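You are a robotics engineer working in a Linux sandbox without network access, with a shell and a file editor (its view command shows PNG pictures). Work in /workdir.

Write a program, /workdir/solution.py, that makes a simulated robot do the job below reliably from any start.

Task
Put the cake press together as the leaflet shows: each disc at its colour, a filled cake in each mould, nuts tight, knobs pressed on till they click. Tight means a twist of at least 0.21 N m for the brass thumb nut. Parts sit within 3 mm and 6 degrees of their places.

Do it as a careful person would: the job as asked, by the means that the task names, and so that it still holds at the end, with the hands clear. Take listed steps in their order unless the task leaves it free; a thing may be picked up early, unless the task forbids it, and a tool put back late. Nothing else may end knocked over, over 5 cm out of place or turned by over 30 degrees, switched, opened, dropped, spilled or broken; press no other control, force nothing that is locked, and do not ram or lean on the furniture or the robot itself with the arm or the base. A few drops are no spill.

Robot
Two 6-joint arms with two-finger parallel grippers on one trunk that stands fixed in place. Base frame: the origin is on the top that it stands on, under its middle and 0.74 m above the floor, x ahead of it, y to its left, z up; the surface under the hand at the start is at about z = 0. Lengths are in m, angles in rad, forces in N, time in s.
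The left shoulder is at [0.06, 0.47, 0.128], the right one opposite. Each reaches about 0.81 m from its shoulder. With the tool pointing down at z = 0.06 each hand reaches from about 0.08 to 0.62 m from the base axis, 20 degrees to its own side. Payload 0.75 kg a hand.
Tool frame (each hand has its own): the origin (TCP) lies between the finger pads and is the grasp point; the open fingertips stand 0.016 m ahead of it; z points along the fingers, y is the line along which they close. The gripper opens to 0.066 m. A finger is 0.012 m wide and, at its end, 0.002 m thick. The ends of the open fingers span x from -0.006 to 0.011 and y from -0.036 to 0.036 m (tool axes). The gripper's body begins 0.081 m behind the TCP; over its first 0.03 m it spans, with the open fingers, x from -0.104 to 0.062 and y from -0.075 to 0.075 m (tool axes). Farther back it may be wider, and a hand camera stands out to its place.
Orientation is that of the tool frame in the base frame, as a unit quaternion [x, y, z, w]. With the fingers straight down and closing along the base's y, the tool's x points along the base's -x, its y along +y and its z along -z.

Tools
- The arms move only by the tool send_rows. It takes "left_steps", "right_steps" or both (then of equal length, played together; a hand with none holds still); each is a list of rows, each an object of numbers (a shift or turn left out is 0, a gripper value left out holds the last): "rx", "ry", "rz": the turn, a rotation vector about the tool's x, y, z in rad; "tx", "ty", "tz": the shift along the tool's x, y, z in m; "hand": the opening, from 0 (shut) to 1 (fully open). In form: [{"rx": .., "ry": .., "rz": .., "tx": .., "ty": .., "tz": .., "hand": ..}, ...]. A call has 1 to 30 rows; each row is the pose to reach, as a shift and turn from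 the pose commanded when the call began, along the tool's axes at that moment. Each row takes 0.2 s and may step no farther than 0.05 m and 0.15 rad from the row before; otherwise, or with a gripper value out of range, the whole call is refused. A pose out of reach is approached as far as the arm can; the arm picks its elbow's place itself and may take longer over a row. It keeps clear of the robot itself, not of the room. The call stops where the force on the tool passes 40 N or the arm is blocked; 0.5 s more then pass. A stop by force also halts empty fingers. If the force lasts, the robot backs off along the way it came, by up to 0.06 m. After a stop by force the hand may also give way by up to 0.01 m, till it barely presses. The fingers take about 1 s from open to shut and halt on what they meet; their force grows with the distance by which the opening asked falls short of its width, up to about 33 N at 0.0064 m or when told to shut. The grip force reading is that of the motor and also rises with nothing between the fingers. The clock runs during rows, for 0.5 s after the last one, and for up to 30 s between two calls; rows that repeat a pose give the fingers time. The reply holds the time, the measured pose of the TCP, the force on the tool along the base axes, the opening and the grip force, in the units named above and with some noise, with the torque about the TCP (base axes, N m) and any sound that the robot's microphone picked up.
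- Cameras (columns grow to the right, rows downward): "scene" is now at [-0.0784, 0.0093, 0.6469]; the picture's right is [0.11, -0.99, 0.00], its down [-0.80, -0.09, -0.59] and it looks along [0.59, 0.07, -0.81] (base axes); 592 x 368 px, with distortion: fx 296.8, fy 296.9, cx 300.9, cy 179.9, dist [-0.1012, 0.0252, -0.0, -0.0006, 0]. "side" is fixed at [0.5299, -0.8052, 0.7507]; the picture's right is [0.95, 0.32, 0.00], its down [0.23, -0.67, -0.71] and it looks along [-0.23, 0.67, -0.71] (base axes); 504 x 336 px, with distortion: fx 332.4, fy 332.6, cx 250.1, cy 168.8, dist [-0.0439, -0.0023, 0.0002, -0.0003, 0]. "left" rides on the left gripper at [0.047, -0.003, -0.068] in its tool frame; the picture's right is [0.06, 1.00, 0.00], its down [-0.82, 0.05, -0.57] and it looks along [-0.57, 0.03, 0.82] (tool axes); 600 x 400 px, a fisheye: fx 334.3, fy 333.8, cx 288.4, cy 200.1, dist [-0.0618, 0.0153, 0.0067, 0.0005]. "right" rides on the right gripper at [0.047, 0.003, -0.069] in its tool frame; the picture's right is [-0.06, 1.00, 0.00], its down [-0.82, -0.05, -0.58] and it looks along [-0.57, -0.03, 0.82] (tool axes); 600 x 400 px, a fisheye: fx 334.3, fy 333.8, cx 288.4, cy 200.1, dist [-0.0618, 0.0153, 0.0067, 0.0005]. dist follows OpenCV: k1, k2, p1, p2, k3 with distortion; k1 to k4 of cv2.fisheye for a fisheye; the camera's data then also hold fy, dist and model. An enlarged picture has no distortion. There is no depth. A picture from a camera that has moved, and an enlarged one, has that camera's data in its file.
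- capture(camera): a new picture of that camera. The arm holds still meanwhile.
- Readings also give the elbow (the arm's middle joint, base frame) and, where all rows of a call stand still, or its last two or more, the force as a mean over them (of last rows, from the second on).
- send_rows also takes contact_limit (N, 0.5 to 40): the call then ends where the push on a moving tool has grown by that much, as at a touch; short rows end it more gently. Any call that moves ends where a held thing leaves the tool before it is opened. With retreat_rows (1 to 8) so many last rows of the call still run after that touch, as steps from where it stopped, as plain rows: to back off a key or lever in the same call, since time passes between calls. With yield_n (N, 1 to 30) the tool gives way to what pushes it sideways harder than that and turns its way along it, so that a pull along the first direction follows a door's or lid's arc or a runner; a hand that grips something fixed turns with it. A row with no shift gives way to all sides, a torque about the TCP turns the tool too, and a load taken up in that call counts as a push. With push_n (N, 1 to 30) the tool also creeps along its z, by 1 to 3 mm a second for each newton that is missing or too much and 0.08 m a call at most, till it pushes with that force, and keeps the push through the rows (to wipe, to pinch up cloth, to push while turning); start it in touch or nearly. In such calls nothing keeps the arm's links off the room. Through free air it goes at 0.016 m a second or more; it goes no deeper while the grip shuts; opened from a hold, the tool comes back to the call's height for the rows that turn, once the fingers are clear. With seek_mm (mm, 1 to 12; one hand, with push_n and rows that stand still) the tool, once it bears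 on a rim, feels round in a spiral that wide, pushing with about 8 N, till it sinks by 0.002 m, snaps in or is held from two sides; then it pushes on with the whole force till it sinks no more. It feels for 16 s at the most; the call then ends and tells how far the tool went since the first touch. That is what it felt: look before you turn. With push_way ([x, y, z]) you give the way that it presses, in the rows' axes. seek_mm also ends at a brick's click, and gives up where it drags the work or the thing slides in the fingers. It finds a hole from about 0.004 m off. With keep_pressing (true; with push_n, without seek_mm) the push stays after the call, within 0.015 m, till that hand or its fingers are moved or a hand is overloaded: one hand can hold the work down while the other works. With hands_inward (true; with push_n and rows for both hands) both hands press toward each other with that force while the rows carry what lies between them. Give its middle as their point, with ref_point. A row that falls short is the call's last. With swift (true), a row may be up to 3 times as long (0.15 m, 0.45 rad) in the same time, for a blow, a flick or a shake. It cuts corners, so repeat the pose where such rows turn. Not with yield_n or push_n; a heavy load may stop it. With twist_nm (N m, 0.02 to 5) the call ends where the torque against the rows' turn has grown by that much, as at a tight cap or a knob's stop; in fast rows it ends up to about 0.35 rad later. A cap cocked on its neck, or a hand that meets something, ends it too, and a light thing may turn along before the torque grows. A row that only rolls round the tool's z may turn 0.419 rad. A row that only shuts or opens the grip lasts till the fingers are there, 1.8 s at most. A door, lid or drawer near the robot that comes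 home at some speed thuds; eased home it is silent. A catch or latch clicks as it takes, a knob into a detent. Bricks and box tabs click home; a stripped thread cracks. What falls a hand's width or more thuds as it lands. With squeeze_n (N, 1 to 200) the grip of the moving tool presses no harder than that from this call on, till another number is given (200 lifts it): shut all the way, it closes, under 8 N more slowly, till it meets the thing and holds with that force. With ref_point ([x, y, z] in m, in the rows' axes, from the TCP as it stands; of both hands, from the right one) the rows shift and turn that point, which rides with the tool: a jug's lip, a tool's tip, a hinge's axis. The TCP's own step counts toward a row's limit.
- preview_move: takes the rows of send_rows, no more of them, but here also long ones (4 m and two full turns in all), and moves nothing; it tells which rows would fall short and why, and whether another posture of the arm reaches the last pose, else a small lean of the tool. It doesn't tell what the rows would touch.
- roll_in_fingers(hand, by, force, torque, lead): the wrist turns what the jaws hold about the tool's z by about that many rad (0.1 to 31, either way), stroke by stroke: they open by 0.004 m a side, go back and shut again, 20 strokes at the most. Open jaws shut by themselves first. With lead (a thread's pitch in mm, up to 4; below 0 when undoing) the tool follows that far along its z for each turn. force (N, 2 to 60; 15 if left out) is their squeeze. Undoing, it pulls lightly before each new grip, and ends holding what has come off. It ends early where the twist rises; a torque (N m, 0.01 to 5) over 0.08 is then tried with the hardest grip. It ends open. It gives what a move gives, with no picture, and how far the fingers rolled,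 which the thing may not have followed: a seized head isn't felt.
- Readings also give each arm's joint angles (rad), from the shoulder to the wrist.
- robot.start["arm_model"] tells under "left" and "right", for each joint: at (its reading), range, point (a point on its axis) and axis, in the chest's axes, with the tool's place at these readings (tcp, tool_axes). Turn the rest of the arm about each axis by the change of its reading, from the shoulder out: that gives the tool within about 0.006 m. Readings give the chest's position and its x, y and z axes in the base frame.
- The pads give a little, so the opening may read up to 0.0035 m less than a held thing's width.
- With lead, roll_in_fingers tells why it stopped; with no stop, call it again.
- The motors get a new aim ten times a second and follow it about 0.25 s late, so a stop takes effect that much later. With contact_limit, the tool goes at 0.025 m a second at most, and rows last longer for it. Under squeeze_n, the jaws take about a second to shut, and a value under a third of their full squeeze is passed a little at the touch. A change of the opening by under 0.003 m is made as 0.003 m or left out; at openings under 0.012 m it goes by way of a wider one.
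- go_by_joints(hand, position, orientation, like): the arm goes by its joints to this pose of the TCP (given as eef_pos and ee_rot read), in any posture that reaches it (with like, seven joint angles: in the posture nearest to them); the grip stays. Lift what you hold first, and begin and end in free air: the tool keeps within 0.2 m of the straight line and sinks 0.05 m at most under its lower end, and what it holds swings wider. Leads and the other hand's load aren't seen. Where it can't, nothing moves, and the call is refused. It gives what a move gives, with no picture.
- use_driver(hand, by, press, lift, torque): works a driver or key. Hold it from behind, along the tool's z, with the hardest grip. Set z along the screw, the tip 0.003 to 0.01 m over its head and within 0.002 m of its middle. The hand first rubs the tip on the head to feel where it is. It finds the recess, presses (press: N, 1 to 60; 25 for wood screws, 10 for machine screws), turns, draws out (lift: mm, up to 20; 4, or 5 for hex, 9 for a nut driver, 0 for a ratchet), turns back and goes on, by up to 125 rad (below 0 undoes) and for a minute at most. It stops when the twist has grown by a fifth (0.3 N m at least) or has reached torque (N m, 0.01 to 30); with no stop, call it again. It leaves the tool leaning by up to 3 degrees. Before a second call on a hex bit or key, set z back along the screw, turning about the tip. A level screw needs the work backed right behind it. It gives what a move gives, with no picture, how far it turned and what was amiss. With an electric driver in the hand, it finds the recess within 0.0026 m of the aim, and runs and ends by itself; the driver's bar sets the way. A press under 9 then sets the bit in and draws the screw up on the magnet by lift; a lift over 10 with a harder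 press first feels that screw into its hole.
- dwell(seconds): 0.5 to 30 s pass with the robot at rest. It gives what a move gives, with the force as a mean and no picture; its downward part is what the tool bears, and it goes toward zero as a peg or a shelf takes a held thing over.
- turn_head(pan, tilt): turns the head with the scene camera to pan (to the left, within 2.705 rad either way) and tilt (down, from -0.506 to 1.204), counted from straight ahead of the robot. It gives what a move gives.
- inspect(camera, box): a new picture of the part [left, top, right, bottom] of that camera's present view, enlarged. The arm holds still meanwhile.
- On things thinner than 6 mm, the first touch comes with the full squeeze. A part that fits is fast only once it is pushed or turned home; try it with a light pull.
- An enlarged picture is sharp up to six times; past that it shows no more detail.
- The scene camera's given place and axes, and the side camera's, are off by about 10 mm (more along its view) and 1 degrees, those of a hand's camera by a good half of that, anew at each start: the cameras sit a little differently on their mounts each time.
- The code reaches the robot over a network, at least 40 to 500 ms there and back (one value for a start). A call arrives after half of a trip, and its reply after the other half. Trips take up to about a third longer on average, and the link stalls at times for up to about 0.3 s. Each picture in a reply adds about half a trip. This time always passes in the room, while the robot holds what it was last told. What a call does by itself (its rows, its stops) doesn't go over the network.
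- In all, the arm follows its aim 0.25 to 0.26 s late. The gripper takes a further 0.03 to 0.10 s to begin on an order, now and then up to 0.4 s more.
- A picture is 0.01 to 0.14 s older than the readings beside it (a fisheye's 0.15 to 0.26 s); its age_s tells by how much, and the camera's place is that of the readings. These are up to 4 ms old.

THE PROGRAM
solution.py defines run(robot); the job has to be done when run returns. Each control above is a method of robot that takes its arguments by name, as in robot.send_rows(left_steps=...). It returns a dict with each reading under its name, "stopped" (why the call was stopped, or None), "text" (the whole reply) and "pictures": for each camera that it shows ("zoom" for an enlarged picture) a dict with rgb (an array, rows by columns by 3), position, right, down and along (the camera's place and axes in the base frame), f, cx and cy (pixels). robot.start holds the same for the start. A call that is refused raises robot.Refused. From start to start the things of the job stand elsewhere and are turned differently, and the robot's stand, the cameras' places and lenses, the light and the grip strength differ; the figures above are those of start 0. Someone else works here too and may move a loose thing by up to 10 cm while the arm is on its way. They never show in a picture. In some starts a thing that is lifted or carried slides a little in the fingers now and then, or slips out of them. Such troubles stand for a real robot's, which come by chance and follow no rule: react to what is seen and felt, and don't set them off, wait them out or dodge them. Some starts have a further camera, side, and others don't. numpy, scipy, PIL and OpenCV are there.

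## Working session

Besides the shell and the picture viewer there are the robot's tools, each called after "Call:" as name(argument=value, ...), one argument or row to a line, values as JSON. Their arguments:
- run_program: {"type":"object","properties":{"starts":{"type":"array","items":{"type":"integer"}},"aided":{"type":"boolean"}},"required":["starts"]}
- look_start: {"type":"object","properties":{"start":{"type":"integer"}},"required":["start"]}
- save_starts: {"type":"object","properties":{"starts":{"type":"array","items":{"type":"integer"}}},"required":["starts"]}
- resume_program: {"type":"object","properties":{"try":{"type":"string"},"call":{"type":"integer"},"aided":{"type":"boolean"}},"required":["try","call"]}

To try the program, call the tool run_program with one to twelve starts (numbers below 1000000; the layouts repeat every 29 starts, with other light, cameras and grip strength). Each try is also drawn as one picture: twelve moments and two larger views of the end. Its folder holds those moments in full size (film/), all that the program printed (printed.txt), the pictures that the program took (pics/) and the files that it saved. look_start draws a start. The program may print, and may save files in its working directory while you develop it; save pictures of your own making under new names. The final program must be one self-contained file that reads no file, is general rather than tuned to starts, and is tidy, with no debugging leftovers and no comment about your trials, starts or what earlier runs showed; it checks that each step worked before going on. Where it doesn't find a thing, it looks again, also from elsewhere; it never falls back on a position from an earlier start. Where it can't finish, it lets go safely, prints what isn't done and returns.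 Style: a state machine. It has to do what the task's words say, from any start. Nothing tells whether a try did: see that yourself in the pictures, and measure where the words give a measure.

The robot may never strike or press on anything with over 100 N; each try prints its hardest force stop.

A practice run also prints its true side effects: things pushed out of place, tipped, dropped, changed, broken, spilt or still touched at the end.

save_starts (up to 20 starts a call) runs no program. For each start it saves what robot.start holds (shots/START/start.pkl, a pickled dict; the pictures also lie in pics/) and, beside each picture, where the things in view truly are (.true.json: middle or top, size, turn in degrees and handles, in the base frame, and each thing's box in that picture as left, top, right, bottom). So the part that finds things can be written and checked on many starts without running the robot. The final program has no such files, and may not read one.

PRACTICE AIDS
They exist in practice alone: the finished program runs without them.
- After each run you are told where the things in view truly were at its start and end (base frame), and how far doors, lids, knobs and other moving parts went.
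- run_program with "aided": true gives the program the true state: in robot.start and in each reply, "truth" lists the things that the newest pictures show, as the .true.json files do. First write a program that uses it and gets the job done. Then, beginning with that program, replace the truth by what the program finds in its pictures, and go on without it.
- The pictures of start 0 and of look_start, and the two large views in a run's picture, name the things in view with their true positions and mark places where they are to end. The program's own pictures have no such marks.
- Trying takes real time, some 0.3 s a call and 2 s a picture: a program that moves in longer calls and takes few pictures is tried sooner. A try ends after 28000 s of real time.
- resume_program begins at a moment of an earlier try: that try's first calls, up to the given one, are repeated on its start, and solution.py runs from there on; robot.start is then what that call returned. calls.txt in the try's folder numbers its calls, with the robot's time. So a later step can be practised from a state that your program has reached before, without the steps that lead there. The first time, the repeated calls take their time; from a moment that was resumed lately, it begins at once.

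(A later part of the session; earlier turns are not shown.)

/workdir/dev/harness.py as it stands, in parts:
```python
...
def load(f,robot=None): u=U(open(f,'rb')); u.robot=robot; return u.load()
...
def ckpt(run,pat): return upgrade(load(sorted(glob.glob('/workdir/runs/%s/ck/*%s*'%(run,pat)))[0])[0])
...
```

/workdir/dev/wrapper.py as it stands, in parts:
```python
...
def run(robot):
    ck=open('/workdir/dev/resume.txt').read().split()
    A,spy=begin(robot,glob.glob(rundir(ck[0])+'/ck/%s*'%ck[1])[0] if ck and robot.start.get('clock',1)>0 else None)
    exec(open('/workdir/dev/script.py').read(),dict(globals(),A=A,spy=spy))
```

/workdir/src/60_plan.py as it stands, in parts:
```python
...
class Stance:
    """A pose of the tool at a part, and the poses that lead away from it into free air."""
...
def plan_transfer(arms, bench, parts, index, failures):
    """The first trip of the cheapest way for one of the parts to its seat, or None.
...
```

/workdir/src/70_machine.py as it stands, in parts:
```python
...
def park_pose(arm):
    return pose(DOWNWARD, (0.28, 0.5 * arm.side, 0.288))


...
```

```bash
cd /workdir; cat src/40_arm.py src/50_bench.py
```

```text
# ---------------------------------------------------------------------------
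# The arms
# ---------------------------------------------------------------------------

UPPER_ARM = np.array([0.05955, 0.0, 0.3])
FOREARM = 0.3
HAND = 0.1997
REACH = 0.598
JOINT_LOW = np.array([-3.0, -1.75, 0.4, -3.0, 0.25, -2.98])
JOINT_HIGH = np.array([3.0, 1.19, 3.05, 3.0, 2.1, 2.98])
SIDEWAYS = np.array([0.0, 1.0, 0.0])
JOINT_AXES = np.array([UP, SIDEWAYS, SIDEWAYS, UP, SIDEWAYS, UP])
LINKS = np.array([0 * UP, UPPER_ARM, FOREARM * UP, 0 * UP, 0 * UP, HAND * UP])
STIFFNESS = np.array([43.0, 265.0, 227.0, 78.0, 37.0, 10.4])       # N m for each rad off the aim
SOFTNESS = np.array([8.0, 2.8, 1.4, 8.0, 7.0, 20.0]) * 1e-3        # rad of sag for each N m of weight
PLAY = np.array([2.2, 11.0, 7.0, 2.2, 3.0, 4.5]) * 1e-3            # rad lost to friction
PLAY_UNDER_LOAD = np.array([0.0, 1.2, 0.0, 0.0, 0.0, 0.0]) * 1e-3  # more rad for each N m
DROOP = np.array([0.0, 2.0, 0.0, 0.0, 0.0, 0.0]) * 1e-3             # rad beyond the softness
FULL_OPENING = 0.066
LEAST_TURN = np.array([0.5, 0.8, 0.8, 1.2, 1.2, 2.0]) * 1e-3        # rad worth a push
ROW_KEYS = ("tx", "ty", "tz", "rx", "ry", "rz")


def turns_about(axis, angles):
    """The rotation matrices about one axis for an array of angles."""
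    cross = np.cross(np.eye(3), axis)
    angles = np.asarray(angles)[..., None, None]
    return np.eye(3) + np.sin(angles) * cross + (1 - np.cos(angles)) * (cross @ cross)


def joint_frames(joints):
    """The frames of the six joints and of the tool, from the shoulder, for one posture or many."""
    joints = np.asarray(joints)
    frames = np.tile(np.eye(4), (*joints.shape[:-1], 7, 1, 1))
    turn = np.eye(3)
    for index, (axis, link) in enumerate(zip(JOINT_AXES, LINKS)):
        turn = turn @ turns_about(axis, joints[..., index])
        frames[..., index, :3, :3] = frames[..., index + 1, :3, :3] = turn
        frames[..., index + 1, :3, 3] = frames[..., index, :3, 3] + turn @ link
    return frames


def joints_at(tool):
    """The joint angles, elbow up, for one or many poses of the tool from the shoulder."""
    x, y, z = np.moveaxis(tool[..., :3, 3] - HAND * tool[..., :3, 2], -1, 0)
    upper, crook = length(UPPER_ARM), np.arctan2(UPPER_ARM[0], UPPER_ARM[2])
    bend = np.arccos(np.clip((x * x + y * y + z * z - upper ** 2 - FOREARM ** 2) / (2 * upper * FOREARM), -1, 1))
    raised = np.arctan2(FOREARM * np.sin(bend), upper + FOREARM * np.cos(bend))
    waist, shoulder, elbow = np.arctan2(y, x), np.arctan2(np.hypot(x, y), z) - raised - crook, bend + crook
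    rest = turns_about(SIDEWAYS, -shoulder - elbow) @ turns_about(UP, -waist) @ tool[..., :3, :3]
    return np.stack([waist, shoulder, elbow, np.arctan2(rest[..., 1, 2], rest[..., 0, 2]),
                     np.arccos(np.clip(rest[..., 2, 2], -1, 1)), np.arctan2(rest[..., 2, 1], -rest[..., 2, 0])], -1)


def levers(frames, point):
    """How each joint's turn moves a point that rides on it."""
    axes = np.einsum("nij,nj->ni", frames[:6, :3, :3], JOINT_AXES)
    return np.cross(axes, point - frames[:6, :3, 3])


def gravity_torques(joints, load):
    """What the links' weight and a load at the tool (kg) ask of each joint."""
    frames = joint_frames(joints)
    places = frames[:, :3, 3]
    masses = ((0.8, 0.7 * places[2], 2),
              (0.74, places[2] + 0.63 * (places[4] - places[2]), 3),
              (0.9, apply(frames[6], [-0.012, 0, -0.1]), 6),
              (load, places[6], 6))
    torques = np.zeros(6)
    for mass, centre, count in masses:
        torques[:count] -= 9.81 * mass * levers(frames, centre)[:count, 2]
    return torques


class Setback(Exception):
    """A step did not have the result it should."""


def finger_edges(opening):
    """The edges of both fingers as the hand's camera sees them, in the tool's frame."""
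    shape = Shape(1.0)
    corners = np.array([(18.5, 24.8, -36), (8.3, 1.9, 15.6), (8.3, 0, 15.8), (-1.7, 0, 15.8), (-20.6, 5.3, -37)])
    for side in (-1, 1):
        finger = (corners + (0, opening / MM / 2, 0)) * (1, side, 1)
        for start, end in zip(finger, finger[1:]):
            shape.line(start, end)
    return shape


class Geometry:
    """Where an arm's tool and camera truly are for given readings, learnt from pictures.

    The errors are those of the camera's mount, the joints' zeros, their give under load
    and the shoulder's pose, six numbers each.
    """

    SPREAD = np.repeat([0.008, 0.012, 0.04, 0.04, 0.001, 0.003, 0.002, 0.003], 3)
    NOISE = np.repeat([0.0005, 0.002], 3)

    def __init__(self, shoulder, mount):
        self.shoulder, self.given_mount = shoulder, mount
        self.errors, self.expected = np.zeros(24), np.zeros(24)
        self.certainty = np.diag(1 / self.SPREAD)
        self.sightings = []

    @property
    def mount(self):
        return self.given_mount @ nudged(np.eye(4), self.errors[:6])

    @property
    def base(self):
        return nudged(self.shoulder, self.errors[18:])

    @property
    def zeros(self):
        return self.errors[6:12]

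    def slack(self, joints, load):
        return self.zeros + self.errors[12:18] * gravity_torques(joints, load)

    def tool_at(self, joints, load):
        return self.base @ joint_frames(joints + self.slack(joints, load))[6]

    def readings_for(self, joints, load):
        return joints - self.slack(joints, load)

    def learn_mount(self, pictures):
        """Finds the camera's mount from pictures of the fingers, each with their opening."""
        def placing(twist):
            return inverse(self.given_mount @ nudged(np.eye(4), twist))

        shapes = [(view, finger_edges(opening)) for view, opening in pictures]
        outlines = [Outline(view, shape.points, shape.tangents, placing) for view, shape in shapes]
        shifts = span(0.016, 0.001)
        trials = twists(x=shifts, y=shifts, z=span(0.03, 0.003))
        score = sum(outline.thinned(80).likeness(trials, 3) for outline in outlines)
        twist, covariance = fit(outlines, trials[score.argmax()], self.SPREAD[:6], (8, 6, 5, 4, 3, 2, 2, 2))
        if np.mean([outline.matched(twist).mean() for outline in outlines]) < 0.5:
            raise Setback("the fingers were not found in the hand's picture")
        self.errors[:6] = self.expected[:6] = twist
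        self.certainty[:6, :6] = whitening(covariance + np.diag((self.NOISE / 10) ** 2))

    def learn(self, joints, camera, covariance):
        """Takes in one more measured pose of the camera."""
        self.sightings.append((joints, camera, whitening(covariance + np.diag(self.NOISE ** 2))))

        def misfit(errors):
            self.errors = errors
            gaps = [weight @ difference(inverse(seen) @ self.tool_at(read, 0) @ self.mount, np.eye(4))
                    for read, seen, weight in self.sightings]
            return np.concatenate(gaps + [self.certainty @ (errors - self.expected)])

        self.errors = least_squares(misfit, self.errors, x_scale=self.SPREAD, max_nfev=6).x


def whitening(covariance):
    return np.linalg.inv(np.linalg.cholesky(covariance))


class Arm:
    """One arm. Its aims allow for sag and friction; its poses and joints are the true ones."""

    def __init__(self, robot, hand):
        self.robot, self.hand = robot, hand
        self.side = np.sign(SHOULDERS[hand][1])
        self.shoulder = upright(*np.array(SHOULDERS[hand]) * MM, 0.128)
        self.held = None      # a part, with its pose in the tool's frame
        self.command = None   # the pose last commanded, from the shoulder
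        self.clicked = False  # whether it has heard something snap home
        self.read(robot.start)
        given = View(robot.start["pictures"][hand]).given
        self.geometry = Geometry(self.shoulder, inverse(self.shoulder @ self.read_pose) @ given)

    def read(self, reply):
        matrix = Rotation.from_quat(reply[self.hand + "_ee_rot"]).as_matrix()
        self.read_pose = inverse(self.shoulder) @ pose(matrix, reply[self.hand + "_eef_pos"])
        coarse = np.delete(reply[self.hand + "_joint angles"], 2) * np.where(JOINT_AXES @ UP, -self.side, 1)
        frames = joint_frames(coarse)
        rest = self.read_pose[:3, 3] - frames[6, :3, 3]
        self.readings = coarse + np.linalg.lstsq(levers(frames, frames[6, :3, 3]).T, rest, rcond=0.02)[0]
        self.opening = reply[self.hand + "_gripper_width"]
        self.squeeze = reply[self.hand + "_gripper_force"]
        self.clicked |= any(sound in str(reply.get("heard")) for sound in ("snap", "click"))
        return reply

    @property
    def load(self):
        return self.held.kind.mass if self.held else 0.0

    @property
    def joints(self):
        return self.readings + self.geometry.slack(self.readings, self.load)

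    @property
    def base(self):
        return self.geometry.base

    @property
    def limits(self):
        return np.array([JOINT_LOW, JOINT_HIGH]) + self.geometry.zeros

    @property
    def tool(self):
        return self.base @ joint_frames(self.joints)[6]

    def joints_for(self, tool):
        return joints_at(inverse(self.base) @ tool)

    def aim(self, joints, sense):
        """The command that brings the joints there as they turn in the given senses."""
        readings = self.geometry.readings_for(joints, self.load)
        torques = gravity_torques(readings, self.load)
        play = PLAY + PLAY_UNDER_LOAD * np.abs(torques)
        return joint_frames(readings - DROOP - SOFTNESS * torques + sense * play)[6]

    def relax(self):
        """Commands the arm to stay where it is without pressing on anything."""
        aim = self.aim(self.joints, 0)
        goal = self.shoulder @ aim
        self.read(self.robot.go_by_joints(hand=self.hand, position=goal[:3, 3].tolist(),
                                          orientation=Rotation.from_matrix(goal[:3, :3]).as_quat().tolist()))
        self.command = aim

    def send(self, aims, opening=None, **options):
        """Sends one row for each aim; an aim of None holds the command."""
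        if self.command is None:
            self.relax()
        rows = []
        for aim in aims:
            step = np.eye(4) if aim is None else inverse(self.command) @ aim
            rows.append(dict(zip(ROW_KEYS, difference(step, np.eye(4)).tolist())))
            if opening is not None:
                rows[-1]["hand"] = float(np.clip(opening / FULL_OPENING, 0, 1))
        reply = self.read(self.robot.send_rows(**{self.hand + "_steps": rows}, **options))
        if reply["stopped"] or "push_n" in options or "out of reach" in reply["text"]:
            self.command = None
        elif aims[-1] is not None:
            self.command = aims[-1]
        return reply

    def follow(self, path):
        """Moves smoothly through joint angles that lie close together."""
        path = np.vstack([self.joints, np.clip(path, *self.limits)])
        tools = joint_frames(path)[:, 6]
        steps = np.array([difference(after, before) for before, after in zip(tools, tools[1:])])
        turns = np.abs(np.diff(path, axis=0))
        times = np.r_[0, np.cumsum(np.maximum.reduce([length(steps[:, :3]) / 0.022, length(steps[:, 3:]) / 0.075,
                                                      turns.max(1) / 0.075]) + 1e-9)]
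        count = int(max(times[-1], 20 * np.sqrt(min(turns.sum(0).max(), 1)))) + 1
        if count > 28:
            half = np.searchsorted(times, times[-1] / 2)
            self.follow(path[1:half + 1])
            self.follow(path[half + 1:])
            return
        share = np.linspace(0, 1, count + 1)
        rows = np.array([np.interp(share ** 2 * (3 - 2 * share) * times[-1], times, angles) for angles in path.T]).T
        senses = np.sign(np.diff(rows, axis=0)) * (turns.sum(0) > LEAST_TURN)
        aims = [self.aim(joints, sense) for joints, sense in zip(rows[1:], senses)]
        reply = self.send(aims + [aims[-1], self.aim(rows[-1], 0)], swift=True)
        if reply["stopped"]:
            raise Setback(f"the {self.hand} arm was stopped: {reply['stopped']}")

    def move_straight(self, goal):
        start = self.tool
        way = difference(goal, start)
        way[3:] *= np.abs(way[3:]) > 0.004
        count = int(max(length(way[:3]) / 0.01, length(way[3:]) / 0.03)) + 1
        self.follow([self.joints_for(nudged(start, way * (step + 1) / count)) for step in range(count)])

    def settle(self, goal, tolerance, tries=5):
        """Moves to the goal again and again till the tool is that close beside it."""
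        for _ in range(tries):
            error = difference(goal, self.tool)
            if length(error[:2]) < tolerance and abs(error[2]) < tolerance + MM and length(error[3:]) < 0.012:
                return
            self.move_straight(goal)
        error = difference(goal, self.tool)
        if length(error[:2]) > tolerance + 0.003 or abs(error[2]) > 0.008:
            raise Setback(f"the {self.hand} hand does not get where it should")

    def push(self, tool, force):
        """Pushes from that pose of the tool with about that force."""
        joints = self.joints_for(tool)
        frames = joint_frames(joints)
        torques = levers(frames, frames[6, :3, 3]) @ force
        sense = np.clip(torques / min(1, 0.3 * length(force)), -1, 1)
        return self.send([self.aim(joints + torques / STIFFNESS, sense)] * 3, swift=True)

    def sink_till_touch(self, depth=0.3):
        """Lets the tool sink under a light push till it rests on something, or by the depth."""
        start, sunk = self.tool, 0.0
        while sunk < depth:
            self.push(shifted(start, -sunk * UP), -3 * UP)
            before, sunk = sunk, start[2, 3] - self.tool[2, 3]
            if sunk < before + MM:
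                return

    def roll(self, angle, step, sink=0.0, **options):
        """Turns the last joint by the angle, a step in each row, while the tool sinks."""
        joints, count = self.joints, int(abs(angle) / step) + 1
        turns = self.joints_for(shifted(self.tool, -sink * UP)) - joints
        turns[5] = angle
        sense = np.sign(turns) * (np.abs(turns) > LEAST_TURN)
        return self.send([self.aim(joints + turns * (row + 1) / count, sense) for row in range(count)],
                         swift=True, **options)

    def open(self, opening):
        self.send([None] * 2, opening, squeeze_n=200)

    def shut(self, force):
        self.send([None] * 4, 0.0, squeeze_n=force)

    def grips(self, width):
        return 0.75 * width - 0.002 < self.opening < width + 0.002 and self.squeeze > 0.6

    def capture(self):
        return View(self.robot.capture(camera=self.hand)["pictures"][self.hand])

    def look(self):
        """A picture from the hand, with its true pose and the fingers masked."""
        view = self.capture()
        view.camera = self.tool @ self.geometry.mount
        points = finger_edges(self.opening).points
        mask = np.zeros(view.blocked.shape, np.uint8)
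        for side in (-1, 1):
            finger = points[side * points[:, 1] > 0]
            root = [(x, side * (self.opening / 2 + y), -0.055) for x in (-0.029, 0.027) for y in (0.005, 0.03)]
            pixels = view.project(apply(self.tool, np.vstack([finger, root])))
            cv2.fillConvexPoly(mask, cv2.convexHull(np.int32(pixels)), 1)
        view.blocked = cv2.dilate(mask, np.ones((11, 11))) > 0
        return view


# ---------------------------------------------------------------------------
# What stands where on the table
# ---------------------------------------------------------------------------

class Bench:
    """The plate, the fixtures and the parts, as last seen."""

    def __init__(self, robot):
        self.robot = robot
        self.stand = Thing(STAND, np.eye(4))
        self.plate = None
        self.marks = []
        self.furniture = [self.stand, Thing(MAST, MAST_POSE), Thing(WALL, np.eye(4))]
        self.loose = []
        self.seated = {}
        self.head_error = np.eye(4)

    @property
    def fixtures(self):
        return [*self.furniture, self.plate, *self.seated.values()]

    @property
    def things(self):
        return self.fixtures + self.loose

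    @property
    def complete(self):
        return not any(self.missing(kind) for kind in KINDS)

    def all_but(self, *excepted):
        return [thing for thing in self.things if thing not in excepted]

    def seat_of(self, kind, index):
        return self.plate.frame @ upright(0, kind.places[index] * MM, kind.seat)

    def on_plate(self, part):
        return self.plate.distance(part.place * (1, 1, 0) + 0.005 * UP) < 0

    def missing(self, kind):
        """How many parts of a kind are neither in place nor known to lie on the table."""
        return len(kind.places) - sum(thing.kind is kind for thing in self.things)

    def enlarged(self, box):
        view = View(self.robot.inspect(camera="scene", box=[int(edge) for edge in box])["pictures"]["zoom"])
        view.camera = self.head_error @ view.given
        return view

    def overview(self):
        """The table from above, pieced together from enlarged pictures of the head's camera."""
        size = View(self.robot.start["pictures"]["scene"]).size
        corners = [np.array(corner) * size * 0.317 for corner in itertools.product(range(3), repeat=2)]
        tiles = [self.enlarged([*corner, *(corner + 0.365 * size)]) for corner in corners]
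        if self.plate is None:
            self.find_plate(from_above(tiles))
            for tile in tiles:
                tile.camera = self.head_error @ tile.given
        return from_above(tiles)

    def find_plate(self, plan):
        """Finds the plate and, by it and the feet of the arms, how the head's camera truly sits."""
        shifts = span(0.045, 0.003)
        trials = twists(x=shifts, y=shifts, z=span(0.024, 0.008), rz=span(3 * DEG, DEG))
        motion, match, _ = register([self.stand], plan, upright(0.06, 0), (0.03, 0.03, 0.02, 0, 0, 0.03),
                                    trials=trials, blur=3)
        camera = inverse(motion) @ plan.camera

        bluish = (plan.rgb * plan.gain) @ (-1, 0, 1) > 0
        cover = cv2.blur(np.float32(bluish & ~plan.blocked), (320, 100))
        row, column = np.unravel_index(cover.argmax(), cover.shape)
        x, y, _ = plan.on_level([column, row], 0.016)[0]
        shifts = span(0.03, 0.003)
        trials = twists(x=shifts, y=shifts, rz=span(20 * DEG, DEG))
        plate = measure(Thing(PLATE, upright(x + 0.007, y)), plan, (0.03, 0.03, 0.02, 0.03, 0.03, 0.3),
                        trials=trials, blur=3, tries=3)
        if min(match, plate.match) < 0.3:
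            raise Setback("the base plate was not found")

        x, y, _ = apply(inverse(motion), plate.place)
        placings = ((self.stand.moved(motion), lambda twist: inverse(nudged(camera, twist[:6]))),
                    (plate, lambda twist: inverse(nudged(camera, twist[:6]))
                     @ upright(x + twist[6], y + twist[7], 0, twist[8])))
        outlines, pixels = [], []
        for thing, placing in placings:
            edges = visible_edges(thing, plan, ())
            pixels.append(plan.project(edges[:, :3]))
            outlines.append(Outline(plan, apply(inverse(thing.frame), edges[:, :3]),
                                    edges[:, 3:] @ thing.frame[:3, :3], placing))
        spread = np.array([0.03] * 8 + [1.0])
        twist = least_squares(lambda twist: np.concatenate(
            [(outline.pixels(twist) - seen).ravel() for outline, seen in zip(outlines, pixels)]
            + [twist / spread]), np.zeros(9)).x
        twist, _ = fit(outlines, twist, spread, (5, 4, 3, 3, 2, 2, 1.5))
        self.head_error = nudged(camera, twist[:6]) @ inverse(plan.camera)
        self.plate = Thing(PLATE, upright(x + twist[6], y + twist[7], 0, twist[8]))

    def read_marks(self, plan):
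        patches = [[(MARK_X, y + aside, 16) for aside in range(-12, 13, 4)] for y in STATIONS]
        self.marks = [colour_at(plan, apply(self.plate.frame, np.array(patch) * MM)) for patch in patches]

    def find_leaflet(self, plan):
        """The leaflet is the largest pale patch behind the plate; its lower edge is on the table."""
        colours = plan.rgb * plan.gain
        pale = (colours[..., 2] > 0.78 * colours[..., 1]) & (colours[..., 1] > 0.5)
        pale = cv2.morphologyEx(np.uint8(pale), cv2.MORPH_CLOSE, np.ones((5, 5)))
        xs, ys = np.arange(self.plate.place[0] + 0.08, TABLE[1, 0], MM), np.arange(*TABLE[:, 1], MM)
        grid = np.dstack([*np.meshgrid(xs, ys, indexing="ij"), np.zeros((len(xs), len(ys)))])
        cover = cv2.blur(sample(np.float32(pale), plan.project(grid)), (420, 1))
        rows = np.nonzero(cover.max(1) > 0.9)[0]
        if len(rows):
            middle = ys[cover[rows[0]:rows[0] + 10].sum(0).argmax()]
            frame = pose(rotation([0, LEAFLET_LEAN, 0]), [xs[rows[0]], middle, 0])
            self.furniture.append(Thing(LEAFLET, frame))

    def find_tray(self):
        """The tray lies under the row of cakes."""
        cakes = np.array([part.place[:2] for part in self.loose if part.kind is CAKE])
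        if len(cakes) == len(CAKE.places):
            way = np.linalg.svd(cakes - cakes.mean(0))[2][0]
            self.furniture.append(Thing(TRAY, upright(*cakes.mean(0), 0, np.arctan2(way[1], way[0]))))

    def confirms(self, plan, part):
        """Whether the plan shows the part where it is thought to be."""
        seen = measure(part, plan, (0.002, 0.002, 0, 0, 0, 0), self.things)
        return seen.match > 0.5 and length(seen.place - part.place) < 0.003

    def admit(self, found):
        """Adds found parts that are missing and that stand apart from all else, the best matches first."""
        for part in sorted(found, key=lambda part: -part.match):
            core = apply(part.frame, part.kind.middle)
            free = all(thing.distance(core) > 0.008 for thing in self.things if thing.shape is not TRAY)
            if free and self.missing(part.kind):
                self.loose.append(part)

    def take_stock(self, plan):
        """Adds what the plan shows of the missing parts."""
        found = [part for kind in filter(self.missing, KINDS) for part in find_upright(plan, kind, self.fixtures)]
        self.admit(part for part in found if part.match > SURE)
        if not self.complete:
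            self.admit(found + find_strays(plan, list(filter(self.missing, KINDS)), self.things))
```

```bash
cd /workdir/dev; cat harness.py; echo ------; cat right.py; echo ------; cat wrapper.py; echo -----; cat lib.py | head -60; ps aux | grep python
```

```text
"""Development wrapper: log.txt, overlays (ov/), checkpoints (ck/NCALL_STATE.pkl)."""
import sys; sys.path.insert(0,'/workdir/dev')
import lib,io,traceback
from lib import *
CONST={k:v for k,v in vars(lib).items() if isinstance(v,(Kind,Shape))}
CONST.update({k.name+'.shape':k.shape for k in KINDS})
class P(pickle.Pickler):
    def persistent_id(s,o):
        if isinstance(o,Spy): return 'robot'
        if isinstance(o,lib.State): return 'State.'+o.name
        for k,v in CONST.items():
            if v is o: return k
class U(pickle.Unpickler):
    robot=None
    def persistent_load(s,k): return s.robot if k=='robot' else lib.State[k[6:]] if k.startswith('State.') else CONST[k]
def save(o,f): P(open(f,'wb')).dump(o)
def load(f,robot=None): u=U(open(f,'rb')); u.robot=robot; return u.load()
LOGF=None
def log(*a):
    print(*a,file=LOGF or sys.stdout,flush=True)
def f1(v): return '['+' '.join('%.1f'%x for x in np.ravel(v))+']'
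KNOWN=('stops so far','clock','left_','right_','chest','head pan','left joints','right joints')
class Spy:
    def __init__(s,robot,n=0): s.r=robot; s.n=n; s.start=robot.start; s.Refused=robot.Refused; s.clock=0; s.truth=None; s.replies=[]
    def __getattr__(s,name):
        def call(**kw):
            r=getattr(s.r,name)(**kw); s.n+=name!='preview_move'; s.clock=r.get('clock',s.clock); s.last=r
            if r.get('truth') and r.get('pictures'): s.truth=r['truth']
            s.replies.append((s.n,name,kw,{k:v for k,v in r.items() if k!='pictures'}))
            if name not in('capture','inspect'):
                x=[l for l in r['text'].split('\n') if l.strip() and not l.startswith(KNOWN)]
                if x: log('    #%d %s:'%(s.n,name),' / '.join(x)[:600])
            return r
        return call
_reg=lib.register; NOV=[0]
def register(things,view,pivot,spread,others=(),trials=None,blur=2.0,tries=1):
    r=_reg(things,view,pivot,spread,others,trials,blur,tries)
    if view.size[0]<1000 and LOGF and not QUIET[0]:
        NOV[0]+=1; t=things[0]; name=t.kind.name if t.kind else 'plate' if len(things)==1 else 'all'
        log('    ov%d %s %s m=%.2f'%(NOV[0],sys._getframe(2 if sys._getframe(1).f_code.co_name=='measure' else 1).f_code.co_name,name,r[1]),f1(difference(inverse(pivot)@r[0]@pivot,np.eye(4))*1000))
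        cv2.imwrite('ov/%d.jpg'%NOV[0],overlay(things,view,r[0],others))
        v=object.__new__(View); v.__dict__.update(view.__dict__,_directions={},rgb=view.rgb.astype(np.float16))
        save((things,v,pivot,spread,others,trials,blur,tries),'ov/%d.pkl'%NOV[0])
    return r
QUIET=[False]
def loadov(f):
    a=list(load(f)); a[1].rgb=a[1].rgb.astype(np.float32); return a
def overlay(things,view,motion,others,sc=1):
    mv=[t.moved(motion) for t in things]; oth=[o for o in others if o not in things]
    e=np.vstack([visible_edges(t,view,mv+oth) for t in mv])
    return draw(view,[Outline(view,e[:,:3],e[:,3:],lambda x:inverse(view.camera))],0,sc)
lib.register=register
def begin(robot,ck=None):
    global LOGF
    LOGF=open('log.txt','w'); os.makedirs('ov',exist_ok=True); os.makedirs('ck',exist_ok=True)
    if ck:
        spy=Spy(robot,int(os.path.basename(ck).split('_')[0])); A,spy.start=load(ck,spy)
        upgrade(A)
        for k,v in dict(failures=Counter(),nudges=0,tight=False).items(): A.__dict__.setdefault(k,v)
        if A.transfer: A.transfer.__dict__.setdefault('lean',0.0)
    else: spy=Spy(robot); A=Assembly(spy)
    return A,spy
def go(A,spy,until=lambda A:False):
    try:
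        while A.state is not State.DONE and not until(A):
            st=A.state; slim={'pictures':{'scene':spy.start['pictures']['scene']}}
            save((A,slim),'ck/%04d_%s.pkl'%(spy.n,st.name)); t=time.process_time(); n=spy.n
            so=sys.stdout; sys.stdout=buf=io.StringIO()
            try: A.step()
            finally: sys.stdout=so
            if buf.getvalue(): print(buf.getvalue(),end=''); log('!!',buf.getvalue().strip())
            x=''
            if st is State.CHOOSE and A.state is State.APPROACH:
                T=A.transfer; x='%s %d %s %s from %s lean %.0f cost %.1f'%(A.job[0].name,A.job[1],T.pick.arm.hand,'final' if T.final else 'to '+f1(T.goal[:2,3]*1000),f1(T.part.place*1000),180-lean_of(T.pick.tool)/DEG,T.cost)
            elif A.arm and A.arm.held: x='w=%.1f part-goal %s'%(A.arm.opening*1000,f1(((A.arm.tool@A.arm.held.frame)[:3,3]-A.transfer.goal[:3,3])*1000))
            elif st in(State.VERIFY,State.VERIFY_CAKE): x='part-goal %s tilt %.1f'%(f1((A.transfer.part.place-A.transfer.goal[:3,3])*1000),lean_of(A.transfer.part.frame)/DEG)+' '+truth_near(spy,A.job[0].name,A.transfer.goal[:3,3]+A.job[0].height/2*UP)
            log('%s%s #%d t=%.0f cpu=%.1f'%('' if st is State.CHOOSE else '  ',st.name,n,spy.clock,time.process_time()-t),x)
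        save((A,{'pictures':{'scene':spy.start['pictures']['scene']}}),'ck/%04d_END.pkl'%spy.n)
    except Exception: log(traceback.format_exc()); print(traceback.format_exc()[-600:])
    pickle.dump(spy.replies,open('replies.pkl','wb'))
def rundir(n): return sorted(glob.glob('/workdir/runs/%s*'%n.rstrip('/')))[0]
def picture(run,n):
    f=[f for f in glob.glob(rundir(run)+'/pics/%03d_*.json'%n) if 'true' not in f][0]
    d=json.load(open(f)); d['rgb']=cv2.imread(f[:-4]+'png')[...,::-1]; return d
def replies(run): return {n:(name,kw,r) for n,name,kw,r in pickle.load(open(rundir(run)+'/replies.pkl','rb'))}
class Replay:
    """Feeds the zoom pictures of a run, from call n on."""
    def __init__(s,run,n=0):
        s.run=run; s.ns=sorted(int(os.path.basename(f).split('_')[0]) for f in glob.glob(rundir(run)+'/pics/*zoom*.png')); s.ns=[k for k in s.ns if k>n]
        s.start={'pictures':{'scene':dict(json.load(open('/workdir/start0/pics/000_scene.json')),rgb=np.zeros((368,592,3)))}}
    def inspect(s,**kw): return {'pictures':{'zoom':picture(s.run,s.ns.pop(0))}}
def showplan(plan,things,out='/workdir/view/a.png',sc=1):
    im=overlay(things,plan,np.eye(4),[]); cv2.imwrite(out,cv2.resize(im,None,fx=sc,fy=sc,interpolation=cv2.INTER_AREA))
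def truth_near(spy,name,near):
    T=spy.truth['things'] if isinstance(spy.truth,dict) else spy.truth or []
    c=sorted([t for t in T if name in t['name']],key=lambda t:length(np.array(t['centre'])-near))
    return 'TRUE %s tilt %s'%(f1((np.array(c[0]['centre'])-near)*1000),c[0]['tilt']) if c else ''
def upgrade(A):
    for a in A.arms: a.__dict__.setdefault('clicked',False)
    if not any(t.shape is MAST for t in A.bench.furniture): A.bench.furniture.append(Thing(MAST,MAST_POSE))
    return A
def ckpt(run,pat): return upgrade(load(sorted(glob.glob('/workdir/runs/%s/ck/*%s*'%(run,pat)))[0])[0])
def at_job(run,job):
    for f in sorted(glob.glob('/workdir/runs/%s/ck/*CHOOSE*'%run)):
        A=load(f)[0]
        if len(A.bench.seated)==JOBS.index(job): return upgrade(A)
------
lib.brace_stance=lambda arm,bench,index: Stance(arm,np.array([park_pose(arm)]),.03,0)
A.bench.loose=[]
go(A,spy,until=lambda A:A.state is State.CHOOSE)
tried=Counter(); looked=[]
def choose():
    b=A.bench
    for kind in (PLUNGER,NUT,KNOB,MOULD,DISC):
        for part in [p for p in b.loose if p.kind is kind]:
            A.job=(kind,0); A.setbacks=Counter()
            if tried[kind]>=8: continue
            if not part.fallen and kind in(NUT,KNOB,DISC) and not any(length(part.place-q)<.01 for q in looked) and not (A.transfer and A.transfer.part is part):
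                looked.append(part.place.copy()); st=easiest_pick(A.arms,part,b.all_but(part))
                if st:
                    A.transfer=Transfer(part,0,st,upright(1,1),False,0)
                    A.approach()
            if part.fallen:
                tried[kind]+=1
                T=plan_transfer(A.arms,b,[part],1,A.failures)
                log('PLAN',kind.name,f1(part.place*1000),'%.0f'%(lean_of(part.frame)/DEG),T and 'grip %.0f -> tilt %.0f'%(T.lean/DEG,lean_of(T.goal)/DEG))
                if T: A.transfer=T; return State.APPROACH
                tried[kind]-=.75
    return State.INSPECT
Assembly.choose=lambda self:choose()
go(A,spy)
------
import sys; sys.path.insert(0,'/workdir/dev')
from harness import *
def run(robot):
    ck=open('/workdir/dev/resume.txt').read().split()
    A,spy=begin(robot,glob.glob(rundir(ck[0])+'/ck/%s*'%ck[1])[0] if ck and robot.start.get('clock',1)>0 else None)
    exec(open('/workdir/dev/script.py').read(),dict(globals(),A=A,spy=spy))
-----
import glob,pickle,json,sys,os,time
for _f in sorted(glob.glob('/workdir/src/*.py')): exec(compile(open(_f).read(),_f,'exec'))
np.set_printoptions(precision=2,suppress=True,linewidth=200)
def draw(view,outs,x,sc=2):
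    im=cv2.resize(np.clip(view.rgb,0,255).astype(np.uint8)[...,::-1],None,fx=sc,fy=sc,interpolation=cv2.INTER_CUBIC)
    for o in outs:
        if o.view is not view or not len(o.points): continue
        for p,m in zip(o.pixels(x),o.matched(x)):
            cv2.circle(im,tuple(np.round(((p+.5)*sc-.5)*8).astype(int).tolist()),7,(0,255,0) if m else (0,0,255),-1,cv2.LINE_AA,3)
    return im
def tile(ims,cols,out='/workdir/view/a.png'):
    h=max(i.shape[0] for i in ims); w=max(i.shape[1] for i in ims); rows=-(-len(ims)//cols)
    M=np.zeros((rows*h,cols*w,3),np.uint8)
    for k,i in enumerate(ims): M[k//cols*h:k//cols*h+i.shape[0],k%cols*w:k%cols*w+i.shape[1]]=i
    cv2.imwrite(out,M)
def lean_of(frame): return float(np.arccos(np.clip(frame[2, 2], -1, 1)))
agent    10339  0.0  0.0   4320  2652 ?        S    23:50   0:00 grep python
```

```bash
cd /workdir/dev
cat > t.py <<'E'
from harness import *
import cProfile,pstats
A=ckpt('038_start19','0274_SURVEY')
b=load('/workdir/runs/038_start19/bench.pkl')
b=b if isinstance(b,Bench) else b[0]
lib.brace_stance=lambda arm,bench,index: Stance(arm,np.array([park_pose(arm)]),.03,0)
part=[p for p in b.loose if p.kind is NUT and p.fallen][0]
cProfile.run('T=plan_transfer(A.arms,b,[part],1,Counter())','/tmp/p')
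pstats.Stats('/tmp/p').sort_stats('cumtime').print_stats(18)
E
timeout 300 python t.py | cut -c1-150
```

```text
Thu Dec 31 23:51:46 2026    /tmp/p

         13786992 function calls (13737926 primitive calls) in 35.402 seconds

   Ordered by: cumulative time
   List reduced from 253 to 18 due to restriction <18>

   ncalls  tottime  percall  cumtime  percall filename:lineno(function)
        1    0.000    0.000   35.408   35.408 {built-in method builtins.exec}
        1    0.000    0.000   35.408   35.408 <string>:1(<module>)
        1    0.000    0.000   35.408   35.408 /workdir/src/60_plan.py:237(plan_transfer)
        2    0.000    0.000   35.408   17.704 /workdir/src/60_plan.py:272(cheapest)
  48962/2    0.007    0.000   35.408   17.704 {built-in method builtins.min}
        2    0.068    0.034   35.073   17.537 /workdir/src/60_plan.py:254(first_trip)
     2880    0.291    0.000   34.931    0.012 /workdir/src/60_plan.py:163(pick_stance)
        2    0.000    0.000   34.006   17.003 /workdir/src/60_plan.py:278(<genexpr>)
     2882    0.452    0.000   28.614    0.010 /workdir/src/60_plan.py:135(best_stance)
     4836    3.531    0.001   26.562    0.005 /workdir/src/60_plan.py:70(clearances)
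    74819    0.127    0.000   17.598    0.000 /workdir/src/25_parts.py:174(distance)
    74819    9.933    0.000   15.750    0.000 /workdir/src/20_shapes.py:125(distance)
   307193    7.362    0.000    7.362    0.000 {method 'reduce' of 'numpy.ufunc' objects}
    65594    0.061    0.000    4.442    0.000 /workdir/src/10_geometry.py:55(length)
    54237    0.024    0.000    3.769    0.000 {method 'max' of 'numpy.ndarray' objects}
   103682    0.674    0.000    3.076    0.000 /workdir/src/60_plan.py:100(grip_on)
```

Call:
resume_program(
  try="038_start19",
  call=274,
  aided=true,
)

```text
start 19: the program ran to its end; ended at 1962 s after 450 calls; force stops 0; side effects: none; picture: runs/042_start19/film.png
truly, at the start (base frame, m): red pattern disc middle [0.415, 0.21, 0.007], turned 40.0 degrees; tall ring mould middle [0.277, 0.383, 0.025], turned 21.0 degrees; filled cake middle [0.232, -0.46, 0.017], turned -88.0 degrees; plunger middle [0.43, -0.041, 0.057], turned -138.0 degrees; yellow pattern disc middle [0.408, 0.077, 0.007], turned 127.0 degrees; tall ring mould middle [0.272, 0.292, 0.025], turned -106.0 degrees; filled cake middle [0.307, -0.457, 0.017], turned -18.0 degrees; plunger middle [0.11, -0.327, 0.057], turned -1.0 degrees; green pattern disc middle [0.328, 0.2, 0.007], turned -146.0 degrees; tall ring mould middle [0.449, 0.315, 0.025], turned -38.0 degrees; filled cake middle [0.382, -0.454, 0.017], turned 52.0 degrees; plunger middle [0.407, -0.217, 0.057], turned 179.0 degrees; guide bar middle [0.097, 0.05, 0.006], turned -84.0 degrees; black knob middle [0.211, 0.215, 0.014], turned 90.0 degrees; black knob middle [0.07, 0.262, 0.014], turned -163.0 degrees; black knob middle [0.155, 0.271, 0.014], turned 167.0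 degrees
truly, at the end (base frame, m): red pattern disc middle [0.454, 0.182, 0.007], turned 43.0 degrees; tall ring mould middle [0.191, -0.05, 0.025], turned -122.0 degrees; filled cake middle [0.206, -0.464, 0.021], turned -78.0 degrees; plunger middle [0.456, -0.012, 0.057], turned -170.0 degrees; yellow pattern disc middle [0.44, 0.05, 0.007], turned 123.0 degrees; tall ring mould middle [0.206, 0.349, 0.025], turned -107.0 degrees; filled cake middle [0.307, -0.457, 0.017], turned -18.0 degrees; plunger middle [0.17, 0.03, 0.057], turned 157.0 degrees; green pattern disc middle [0.341, 0.186, 0.007], turned -148.0 degrees; tall ring mould middle [0.509, 0.293, 0.025], turned -39.0 degrees; filled cake middle [0.382, -0.454, 0.017], turned 52.0 degrees; plunger middle [0.041, -0.119, 0.057], turned 120.0 degrees; guide bar middle [0.091, -0.048, 0.006], turned -83.0 degrees; black knob middle [0.181, -0.171, 0.014], turned -115.0 degrees; black knob middle [0.301, -0.311, 0.014], turned 105.0 degrees; black knob middle [0.162, -0.11, 0.014], turned 55.0 degrees
Setback in APPROACH: the nut is not where it was
Setback in APPROACH: the nut is not where it was
Setback in APPROACH: the nut is not where it was
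Setback in APPROACH: the nut is not where it was
Setback in APPROACH: the nut is not where it was
Setback in APPROACH: the nut is not where it was
Setback in APPROACH: the nut is not where it was
```

```bash
cd /workdir/dev; cat sum.py; grep -v "^    ov" ../runs/042_start19/log.txt | cut -c1-170 | head -230
```

```text
import sys,glob,re
for d in sorted(glob.glob('/workdir/runs/%s'%sys.argv[1]+'*'*('start' not in sys.argv[1]))):
    out=[];cur=d.split('/')[-1]
    for l in open(d+'/log.txt'):
        l=l.rstrip(); w=l.split()
        if not w: continue
        if l.startswith('CHOOSE'):
            out.append(cur); m=re.search(r'cpu=\S+ (\w+ \d \w)\w+ (\w+).*lean (\S+) cost (\S+)',l)
            cur='%s %s'%(w[1],'%s%s l%s c%s:'%(m[1],'' if m[2]=='final' else ' RELAY',m[3],m[4]) if m else 'CHOOSE')
        elif w[0].startswith('ov'):
            m=float(w[3][2:])
            if m<.5: cur+=' %s:%s%.2f'%(w[0],w[1].replace('find_','')[:4],m)
        elif w[0] in('GRASP',) and len(w)>4: cur+=' '+w[4]
        elif w[0].startswith('VERIFY'): cur+=' '+w[2]+' '+' '.join(w[5:])
        elif w[0].isupper() and w[0] in('APPROACH','GRASP','CARRY','LOWER','RELEASE','ALIGN','CALIBRATE','RECOVER','ACCEPT','VIEW_CAKE','BRACE_ROD','SEARCH'): pass
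        elif w[0].isupper(): cur+=' '+w[0]+w[1]
        elif 'out of reach' in l: cur+='' if cur.endswith('OOR') else ' '+w[0]+('body' if 'body' in l else '')+'OOR'
        elif 'torque grew' in l: pass
        elif w[0][0]=='#' and 'left the tool' in l and 'heard' not in l: cur+=' '+w[0]+'LEFT'
        elif l.endswith('heard: snap'): cur+=' snap'
        elif w[0]=='!!': cur+='\n   '+l[:110].replace('Setback in ','')
        else: cur+='\n      '+l.strip()[:int(sys.argv[3]) if len(sys.argv)>3 else 230]
    out.append(cur); print('\n'.join(out[int(sys.argv[2]) if len(sys.argv)>2 else 0:]))
  SURVEY #274 t=0 cpu=26.4 
  CALIBRATE #283 t=0 cpu=0.0 
  SEARCH #283 t=0 cpu=0.0 
PLAN plunger [399.6 -106.6 27.3] 102 grip 110 -> tilt 102
CHOOSE #283 t=0 cpu=22.6 plunger 0 right to [40.0 -276.0] from [399.6 -106.6 27.3] lean 12 cost 23.0
  APPROACH #283 t=632 cpu=0.7 
  GRASP #290 t=639 cpu=0.0 w=10.5 part-goal [360.5 168.9 15.9]
  CARRY #293 t=651 cpu=0.6 w=10.5 part-goal [0.3 -0.5 25.3]
  ALIGN #297 t=653 cpu=0.1 w=10.5 part-goal [0.2 0.0 3.2]
  LOWER #299 t=655 cpu=0.0 
  RELEASE #300 t=660 cpu=0.0 
  VERIFY #302 t=660 cpu=0.1 part-goal [2.4 1.6 0.0] tilt 101.8 TRUE [-1.0 56.0 -69.3] tilt 102
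PLAN plunger [142.7 -298.1 27.3] 102 grip -50 -> tilt 0
CHOOSE #303 t=660 cpu=22.2 plunger 0 left to [170.0 30.0] from [142.7 -298.1 27.3] lean 53 cost 17.4
  APPROACH #303 t=712 cpu=1.9 
  GRASP #313 t=719 cpu=0.0 w=10.5 part-goal [-27.9 -329.5 38.2]
  CARRY #316 t=731 cpu=0.4 w=10.5 part-goal [-0.3 0.1 25.7]
  ALIGN #320 t=732 cpu=0.1 w=10.5 part-goal [-0.1 0.5 3.9]
  LOWER #322 t=734 cpu=0.0 
  RELEASE #323 t=738 cpu=0.0 
  VERIFY #325 t=738 cpu=0.1 part-goal [-0.3 -0.9 -0.0] tilt 0.1 TRUE [-0.0 0.0 0.0] tilt 0
PLAN plunger [42.4 -274.3 27.3] 102 grip -60 -> tilt 0
CHOOSE #326 t=738 cpu=20.4 plunger 0 left to [40.0 -120.0] from [42.4 -274.3 27.3] lean 42 cost 17.5
  APPROACH #326 t=772 cpu=1.8 
  GRASP #333 t=779 cpu=0.0 w=10.5 part-goal [-2.5 -156.7 38.6]
  CARRY #336 t=790 cpu=0.2 w=10.5 part-goal [-0.2 -0.1 25.4]
  ALIGN #340 t=792 cpu=0.1 w=10.5 part-goal [0.4 0.2 3.3]
  LOWER #342 t=794 cpu=0.0 
  RELEASE #343 t=798 cpu=0.0 
  VERIFY #345 t=798 cpu=0.1 part-goal [-0.3 0.4 -0.0] tilt 0.5 TRUE [1.0 1.0 0.0] tilt 0
PLAN nut [171.8 -195.4 14.6] 90 grip 50 -> tilt 0
CHOOSE #346 t=798 cpu=26.3 nut 0 right to [190.0 -290.0] from [171.8 -195.4 14.6] lean 40 cost 15.1
  APPROACH #346 t=851 cpu=1.8 
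  GRASP #356 t=857 cpu=0.0 w=28.5 part-goal [-18.7 94.5 30.2]
  CARRY #359 t=870 cpu=0.4 w=28.5 part-goal [-0.0 -0.2 25.8]
  ALIGN #363 t=872 cpu=0.1 w=28.5 part-goal [0.1 -0.0 2.9]
  LOWER #365 t=874 cpu=0.0 
  RELEASE #366 t=878 cpu=0.0 
  VERIFY #368 t=878 cpu=0.1 part-goal [-0.0 -0.2 0.0] tilt 0.0 
PLAN nut [421.1 -303.7 14.6] 90 grip -40 -> tilt 0
CHOOSE #369 t=878 cpu=26.2 nut 0 right to [300.0 -310.0] from [421.1 -303.7 14.6] lean 50 cost 15.5
!! Setback in APPROACH: the nut is not where it was
  APPROACH #369 t=912 cpu=1.0 
  RECOVER #373 t=915 cpu=0.0 
  SURVEY #375 t=926 cpu=3.8 
  CALIBRATE #387 t=926 cpu=0.0 
  SEARCH #387 t=926 cpu=0.0 
PLAN nut [421.0 -303.7 14.6] 90 grip 50 -> tilt 0
CHOOSE #387 t=942 cpu=31.3 nut 0 right to [300.0 -310.0] from [421.0 -303.7 14.6] lean 40 cost 15.9
!! Setback in APPROACH: the nut is not where it was
  APPROACH #393 t=982 cpu=1.0 
  RECOVER #398 t=985 cpu=0.0 
  SURVEY #400 t=998 cpu=4.0 
  CALIBRATE #412 t=998 cpu=0.0 
  SEARCH #412 t=998 cpu=0.0 
PLAN nut [421.0 -303.9 14.6] 90 grip -40 -> tilt 0
CHOOSE #412 t=998 cpu=29.1 nut 0 right to [300.0 -310.0] from [421.0 -303.9 14.6] lean 50 cost 17.5
!! Setback in APPROACH: the nut is not where it was
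  APPROACH #412 t=1041 cpu=1.0 
  RECOVER #417 t=1044 cpu=0.0 
  SURVEY #419 t=1055 cpu=4.1 
  CALIBRATE #431 t=1055 cpu=0.0 
  SEARCH #431 t=1055 cpu=0.0 
PLAN nut [421.2 -303.6 14.6] 90 grip 50 -> tilt 0
CHOOSE #431 t=1055 cpu=27.6 nut 0 right to [300.0 -310.0] from [421.2 -303.6 14.6] lean 40 cost 17.9
!! Setback in APPROACH: the nut is not where it was
  APPROACH #431 t=1100 cpu=0.9 
  RECOVER #436 t=1102 cpu=0.0 
  SURVEY #438 t=1115 cpu=3.8 
  CALIBRATE #450 t=1115 cpu=0.0 
  SEARCH #450 t=1115 cpu=0.0 
PLAN nut [421.5 -303.6 14.6] 90 grip -40 -> tilt 0
CHOOSE #450 t=1115 cpu=28.4 nut 0 right to [300.0 -310.0] from [421.5 -303.6 14.6] lean 50 cost 19.5
!! Setback in APPROACH: the nut is not where it was
  APPROACH #450 t=1158 cpu=0.9 
  RECOVER #455 t=1161 cpu=0.0 
  SURVEY #457 t=1172 cpu=3.6 
  CALIBRATE #469 t=1172 cpu=0.0 
  SEARCH #469 t=1172 cpu=0.0 
PLAN nut [421.1 -303.6 14.6] 90 grip 50 -> tilt 0
CHOOSE #469 t=1172 cpu=27.9 nut 0 right to [300.0 -310.0] from [421.1 -303.6 14.6] lean 40 cost 19.9
!! Setback in APPROACH: the nut is not where it was
  APPROACH #469 t=1217 cpu=0.9 
  RECOVER #474 t=1220 cpu=0.0 
  SURVEY #476 t=1232 cpu=3.7 
  CALIBRATE #488 t=1232 cpu=0.0 
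  SEARCH #488 t=1232 cpu=0.0 
PLAN nut [421.3 -303.7 14.6] 90 grip -40 -> tilt 0
CHOOSE #488 t=1232 cpu=27.1 nut 0 right to [300.0 -310.0] from [421.3 -303.7 14.6] lean 50 cost 21.5
!! Setback in APPROACH: the nut is not where it was
  APPROACH #488 t=1276 cpu=0.8 
  RECOVER #493 t=1278 cpu=0.0 
  SURVEY #495 t=1289 cpu=3.6 
  CALIBRATE #507 t=1289 cpu=0.0 
  SEARCH #507 t=1289 cpu=0.0 
PLAN knob [224.0 254.6 27.0] 180 grip 140 -> tilt 90
CHOOSE #507 t=1302 cpu=36.3 knob 0 left to [370.0 504.6] from [224.0 254.6 27.0] lean 40 cost 31.4
  APPROACH #511 t=1340 cpu=0.3 
  GRASP #517 t=1346 cpu=0.0 w=30.8 part-goal [-146.4 -249.4 25.7]
  CARRY #520 t=1358 cpu=0.4 w=30.8 part-goal [0.4 -1.0 24.7]
  ALIGN #524 t=1360 cpu=0.1 w=30.8 part-goal [-0.2 0.3 3.2]
  LOWER #526 t=1361 cpu=0.0 
  RELEASE #527 t=1365 cpu=0.0 
  VERIFY #529 t=1365 cpu=0.1 part-goal [-6.8 0.7 -0.0] tilt 90.0 TRUE [-6.0 15.4 -12.5] tilt 90
PLAN knob [72.8 235.2 27.0] 180 grip -130 -> tilt 90
CHOOSE #530 t=1379 cpu=41.9 knob 0 right to [286.7 -302.3] from [72.8 235.2 27.0] lean 50 cost 31.2
  APPROACH #535 t=1438 cpu=1.5 
  GRASP #545 t=1444 cpu=0.0 w=30.4 part-goal [-214.2 537.4 25.7]
  CARRY #548 t=1456 cpu=1.0 w=30.4 part-goal [-0.9 -0.1 23.7]
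  ALIGN #552 t=1459 cpu=0.1 w=30.4 part-goal [-0.3 -0.6 2.7]
  LOWER #554 t=1460 cpu=0.0 
  RELEASE #555 t=1464 cpu=0.0 
  VERIFY #557 t=1464 cpu=0.1 part-goal [-0.3 -0.7 -0.0] tilt 90.0 TRUE [13.3 -7.7 -12.5] tilt 90
PLAN knob [213.7 92.3 16.0] 90 grip 90 -> tilt 90
CHOOSE #558 t=1464 cpu=46.2 knob 0 left to [40.0 255.4] from [213.7 92.3 16.0] lean 10 cost 20.9
  APPROACH #558 t=1521 cpu=0.5 
  GRASP #568 t=1527 cpu=0.0 w=30.8 part-goal [173.8 -162.1 13.5]
  CARRY #571 t=1538 cpu=0.3 w=30.8 part-goal [0.1 0.2 24.8]
  ALIGN #575 t=1540 cpu=0.1 w=30.8 part-goal [0.1 0.3 2.9]
  LOWER #577 t=1542 cpu=0.0 
  RELEASE #578 t=1546 cpu=0.0 
  VERIFY #580 t=1546 cpu=0.1 part-goal [-0.3 0.7 -0.0] tilt 90.0 TRUE [-1.0 -13.4 -12.5] tilt 90
PLAN knob [363.2 505.3 16.0] 90 grip 50 -> tilt 0
CHOOSE #581 t=1546 cpu=41.6 knob 0 left to [180.0 -170.0] from [363.2 505.3 16.0] lean 40 cost 15.8
  APPROACH #581 t=1592 cpu=0.6 
  GRASP #588 t=1598 cpu=0.0 w=30.8 part-goal [182.8 674.3 30.8]
  CARRY #591 t=1612 cpu=1.0 w=30.8 part-goal [1.7 0.2 25.9]
  ALIGN #595 t=1615 cpu=0.2 w=30.8 part-goal [1.2 -0.6 4.5]
  LOWER #597 t=1617 cpu=0.0 
  RELEASE #598 t=1622 cpu=0.0 
  VERIFY #600 t=1622 cpu=0.1 part-goal [0.4 -1.7 0.0] tilt 0.0 TRUE [1.0 -1.0 1.5] tilt 0
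PLAN knob [286.4 -303.0 16.0] 90 grip -30 -> tilt 0
CHOOSE #601 t=1622 cpu=41.9 knob 0 right to [300.0 -310.0] from [286.4 -303.0 16.0] lean 60 cost 16.3
  APPROACH #601 t=1680 cpu=0.5 
  GRASP #611 t=1685 cpu=0.0 w=30.4 part-goal [-13.3 6.2 32.0]
  CARRY #614 t=1697 cpu=0.3 w=30.4 part-goal [0.3 -0.1 25.2]
  ALIGN #618 t=1699 cpu=0.1 w=30.4 part-goal [-0.4 -0.5 3.2]
  LOWER #620 t=1701 cpu=0.0 
  RELEASE #621 t=1704 cpu=0.0 
  VERIFY #623 t=1704 cpu=0.1 part-goal [-0.0 -0.7 0.0] tilt 0.0 TRUE [1.0 -1.0 1.5] tilt 0
PLAN knob [39.7 256.1 16.0] 90 grip 50 -> tilt 0
CHOOSE #624 t=1704 cpu=42.0 knob 0 left to [160.0 -110.0] from [39.7 256.1 16.0] lean 40 cost 15.8
  APPROACH #624 t=1755 cpu=0.5 
  GRASP #633 t=1761 cpu=0.0 w=30.8 part-goal [-120.6 366.9 31.4]
  CARRY #636 t=1773 cpu=0.8 w=30.8 part-goal [0.3 -0.2 24.0]
  ALIGN #640 t=1775 cpu=0.1 w=30.8 part-goal [-0.3 0.6 3.1]
  LOWER #642 t=1776 cpu=0.0 
  RELEASE #643 t=1780 cpu=0.0 
  VERIFY #645 t=1780 cpu=0.1 part-goal [0.7 -0.5 0.0] tilt 0.0 TRUE [2.0 0.0 1.5] tilt 0
PLAN mould [254.7 392.8 29.0] 90 grip 50 -> tilt 0
CHOOSE #646 t=1824 cpu=35.8 mould 0 left to [190.0 -50.0] from [254.7 392.8 29.0] lean 40 cost 15.1
  APPROACH #668 t=1875 cpu=0.5 
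  GRASP #677 t=1881 cpu=0.0 w=56.9 part-goal [63.4 442.4 44.0]
  CARRY #680 t=1895 cpu=1.0 w=56.9 part-goal [1.1 0.5 25.1]
  ALIGN #684 t=1897 cpu=0.1 w=56.9 part-goal [0.0 1.1 3.7]
  LOWER #686 t=1898 cpu=0.0 
  RELEASE #687 t=1902 cpu=0.0 
  VERIFY #689 t=1902 cpu=0.1 part-goal [0.5 -0.3 0.0] tilt 0.0 TRUE [1.0 0.0 0.0] tilt 0
CHOOSE #690 t=1950 cpu=2.1 
  INSPECT #712 t=1961 cpu=1.9 
```

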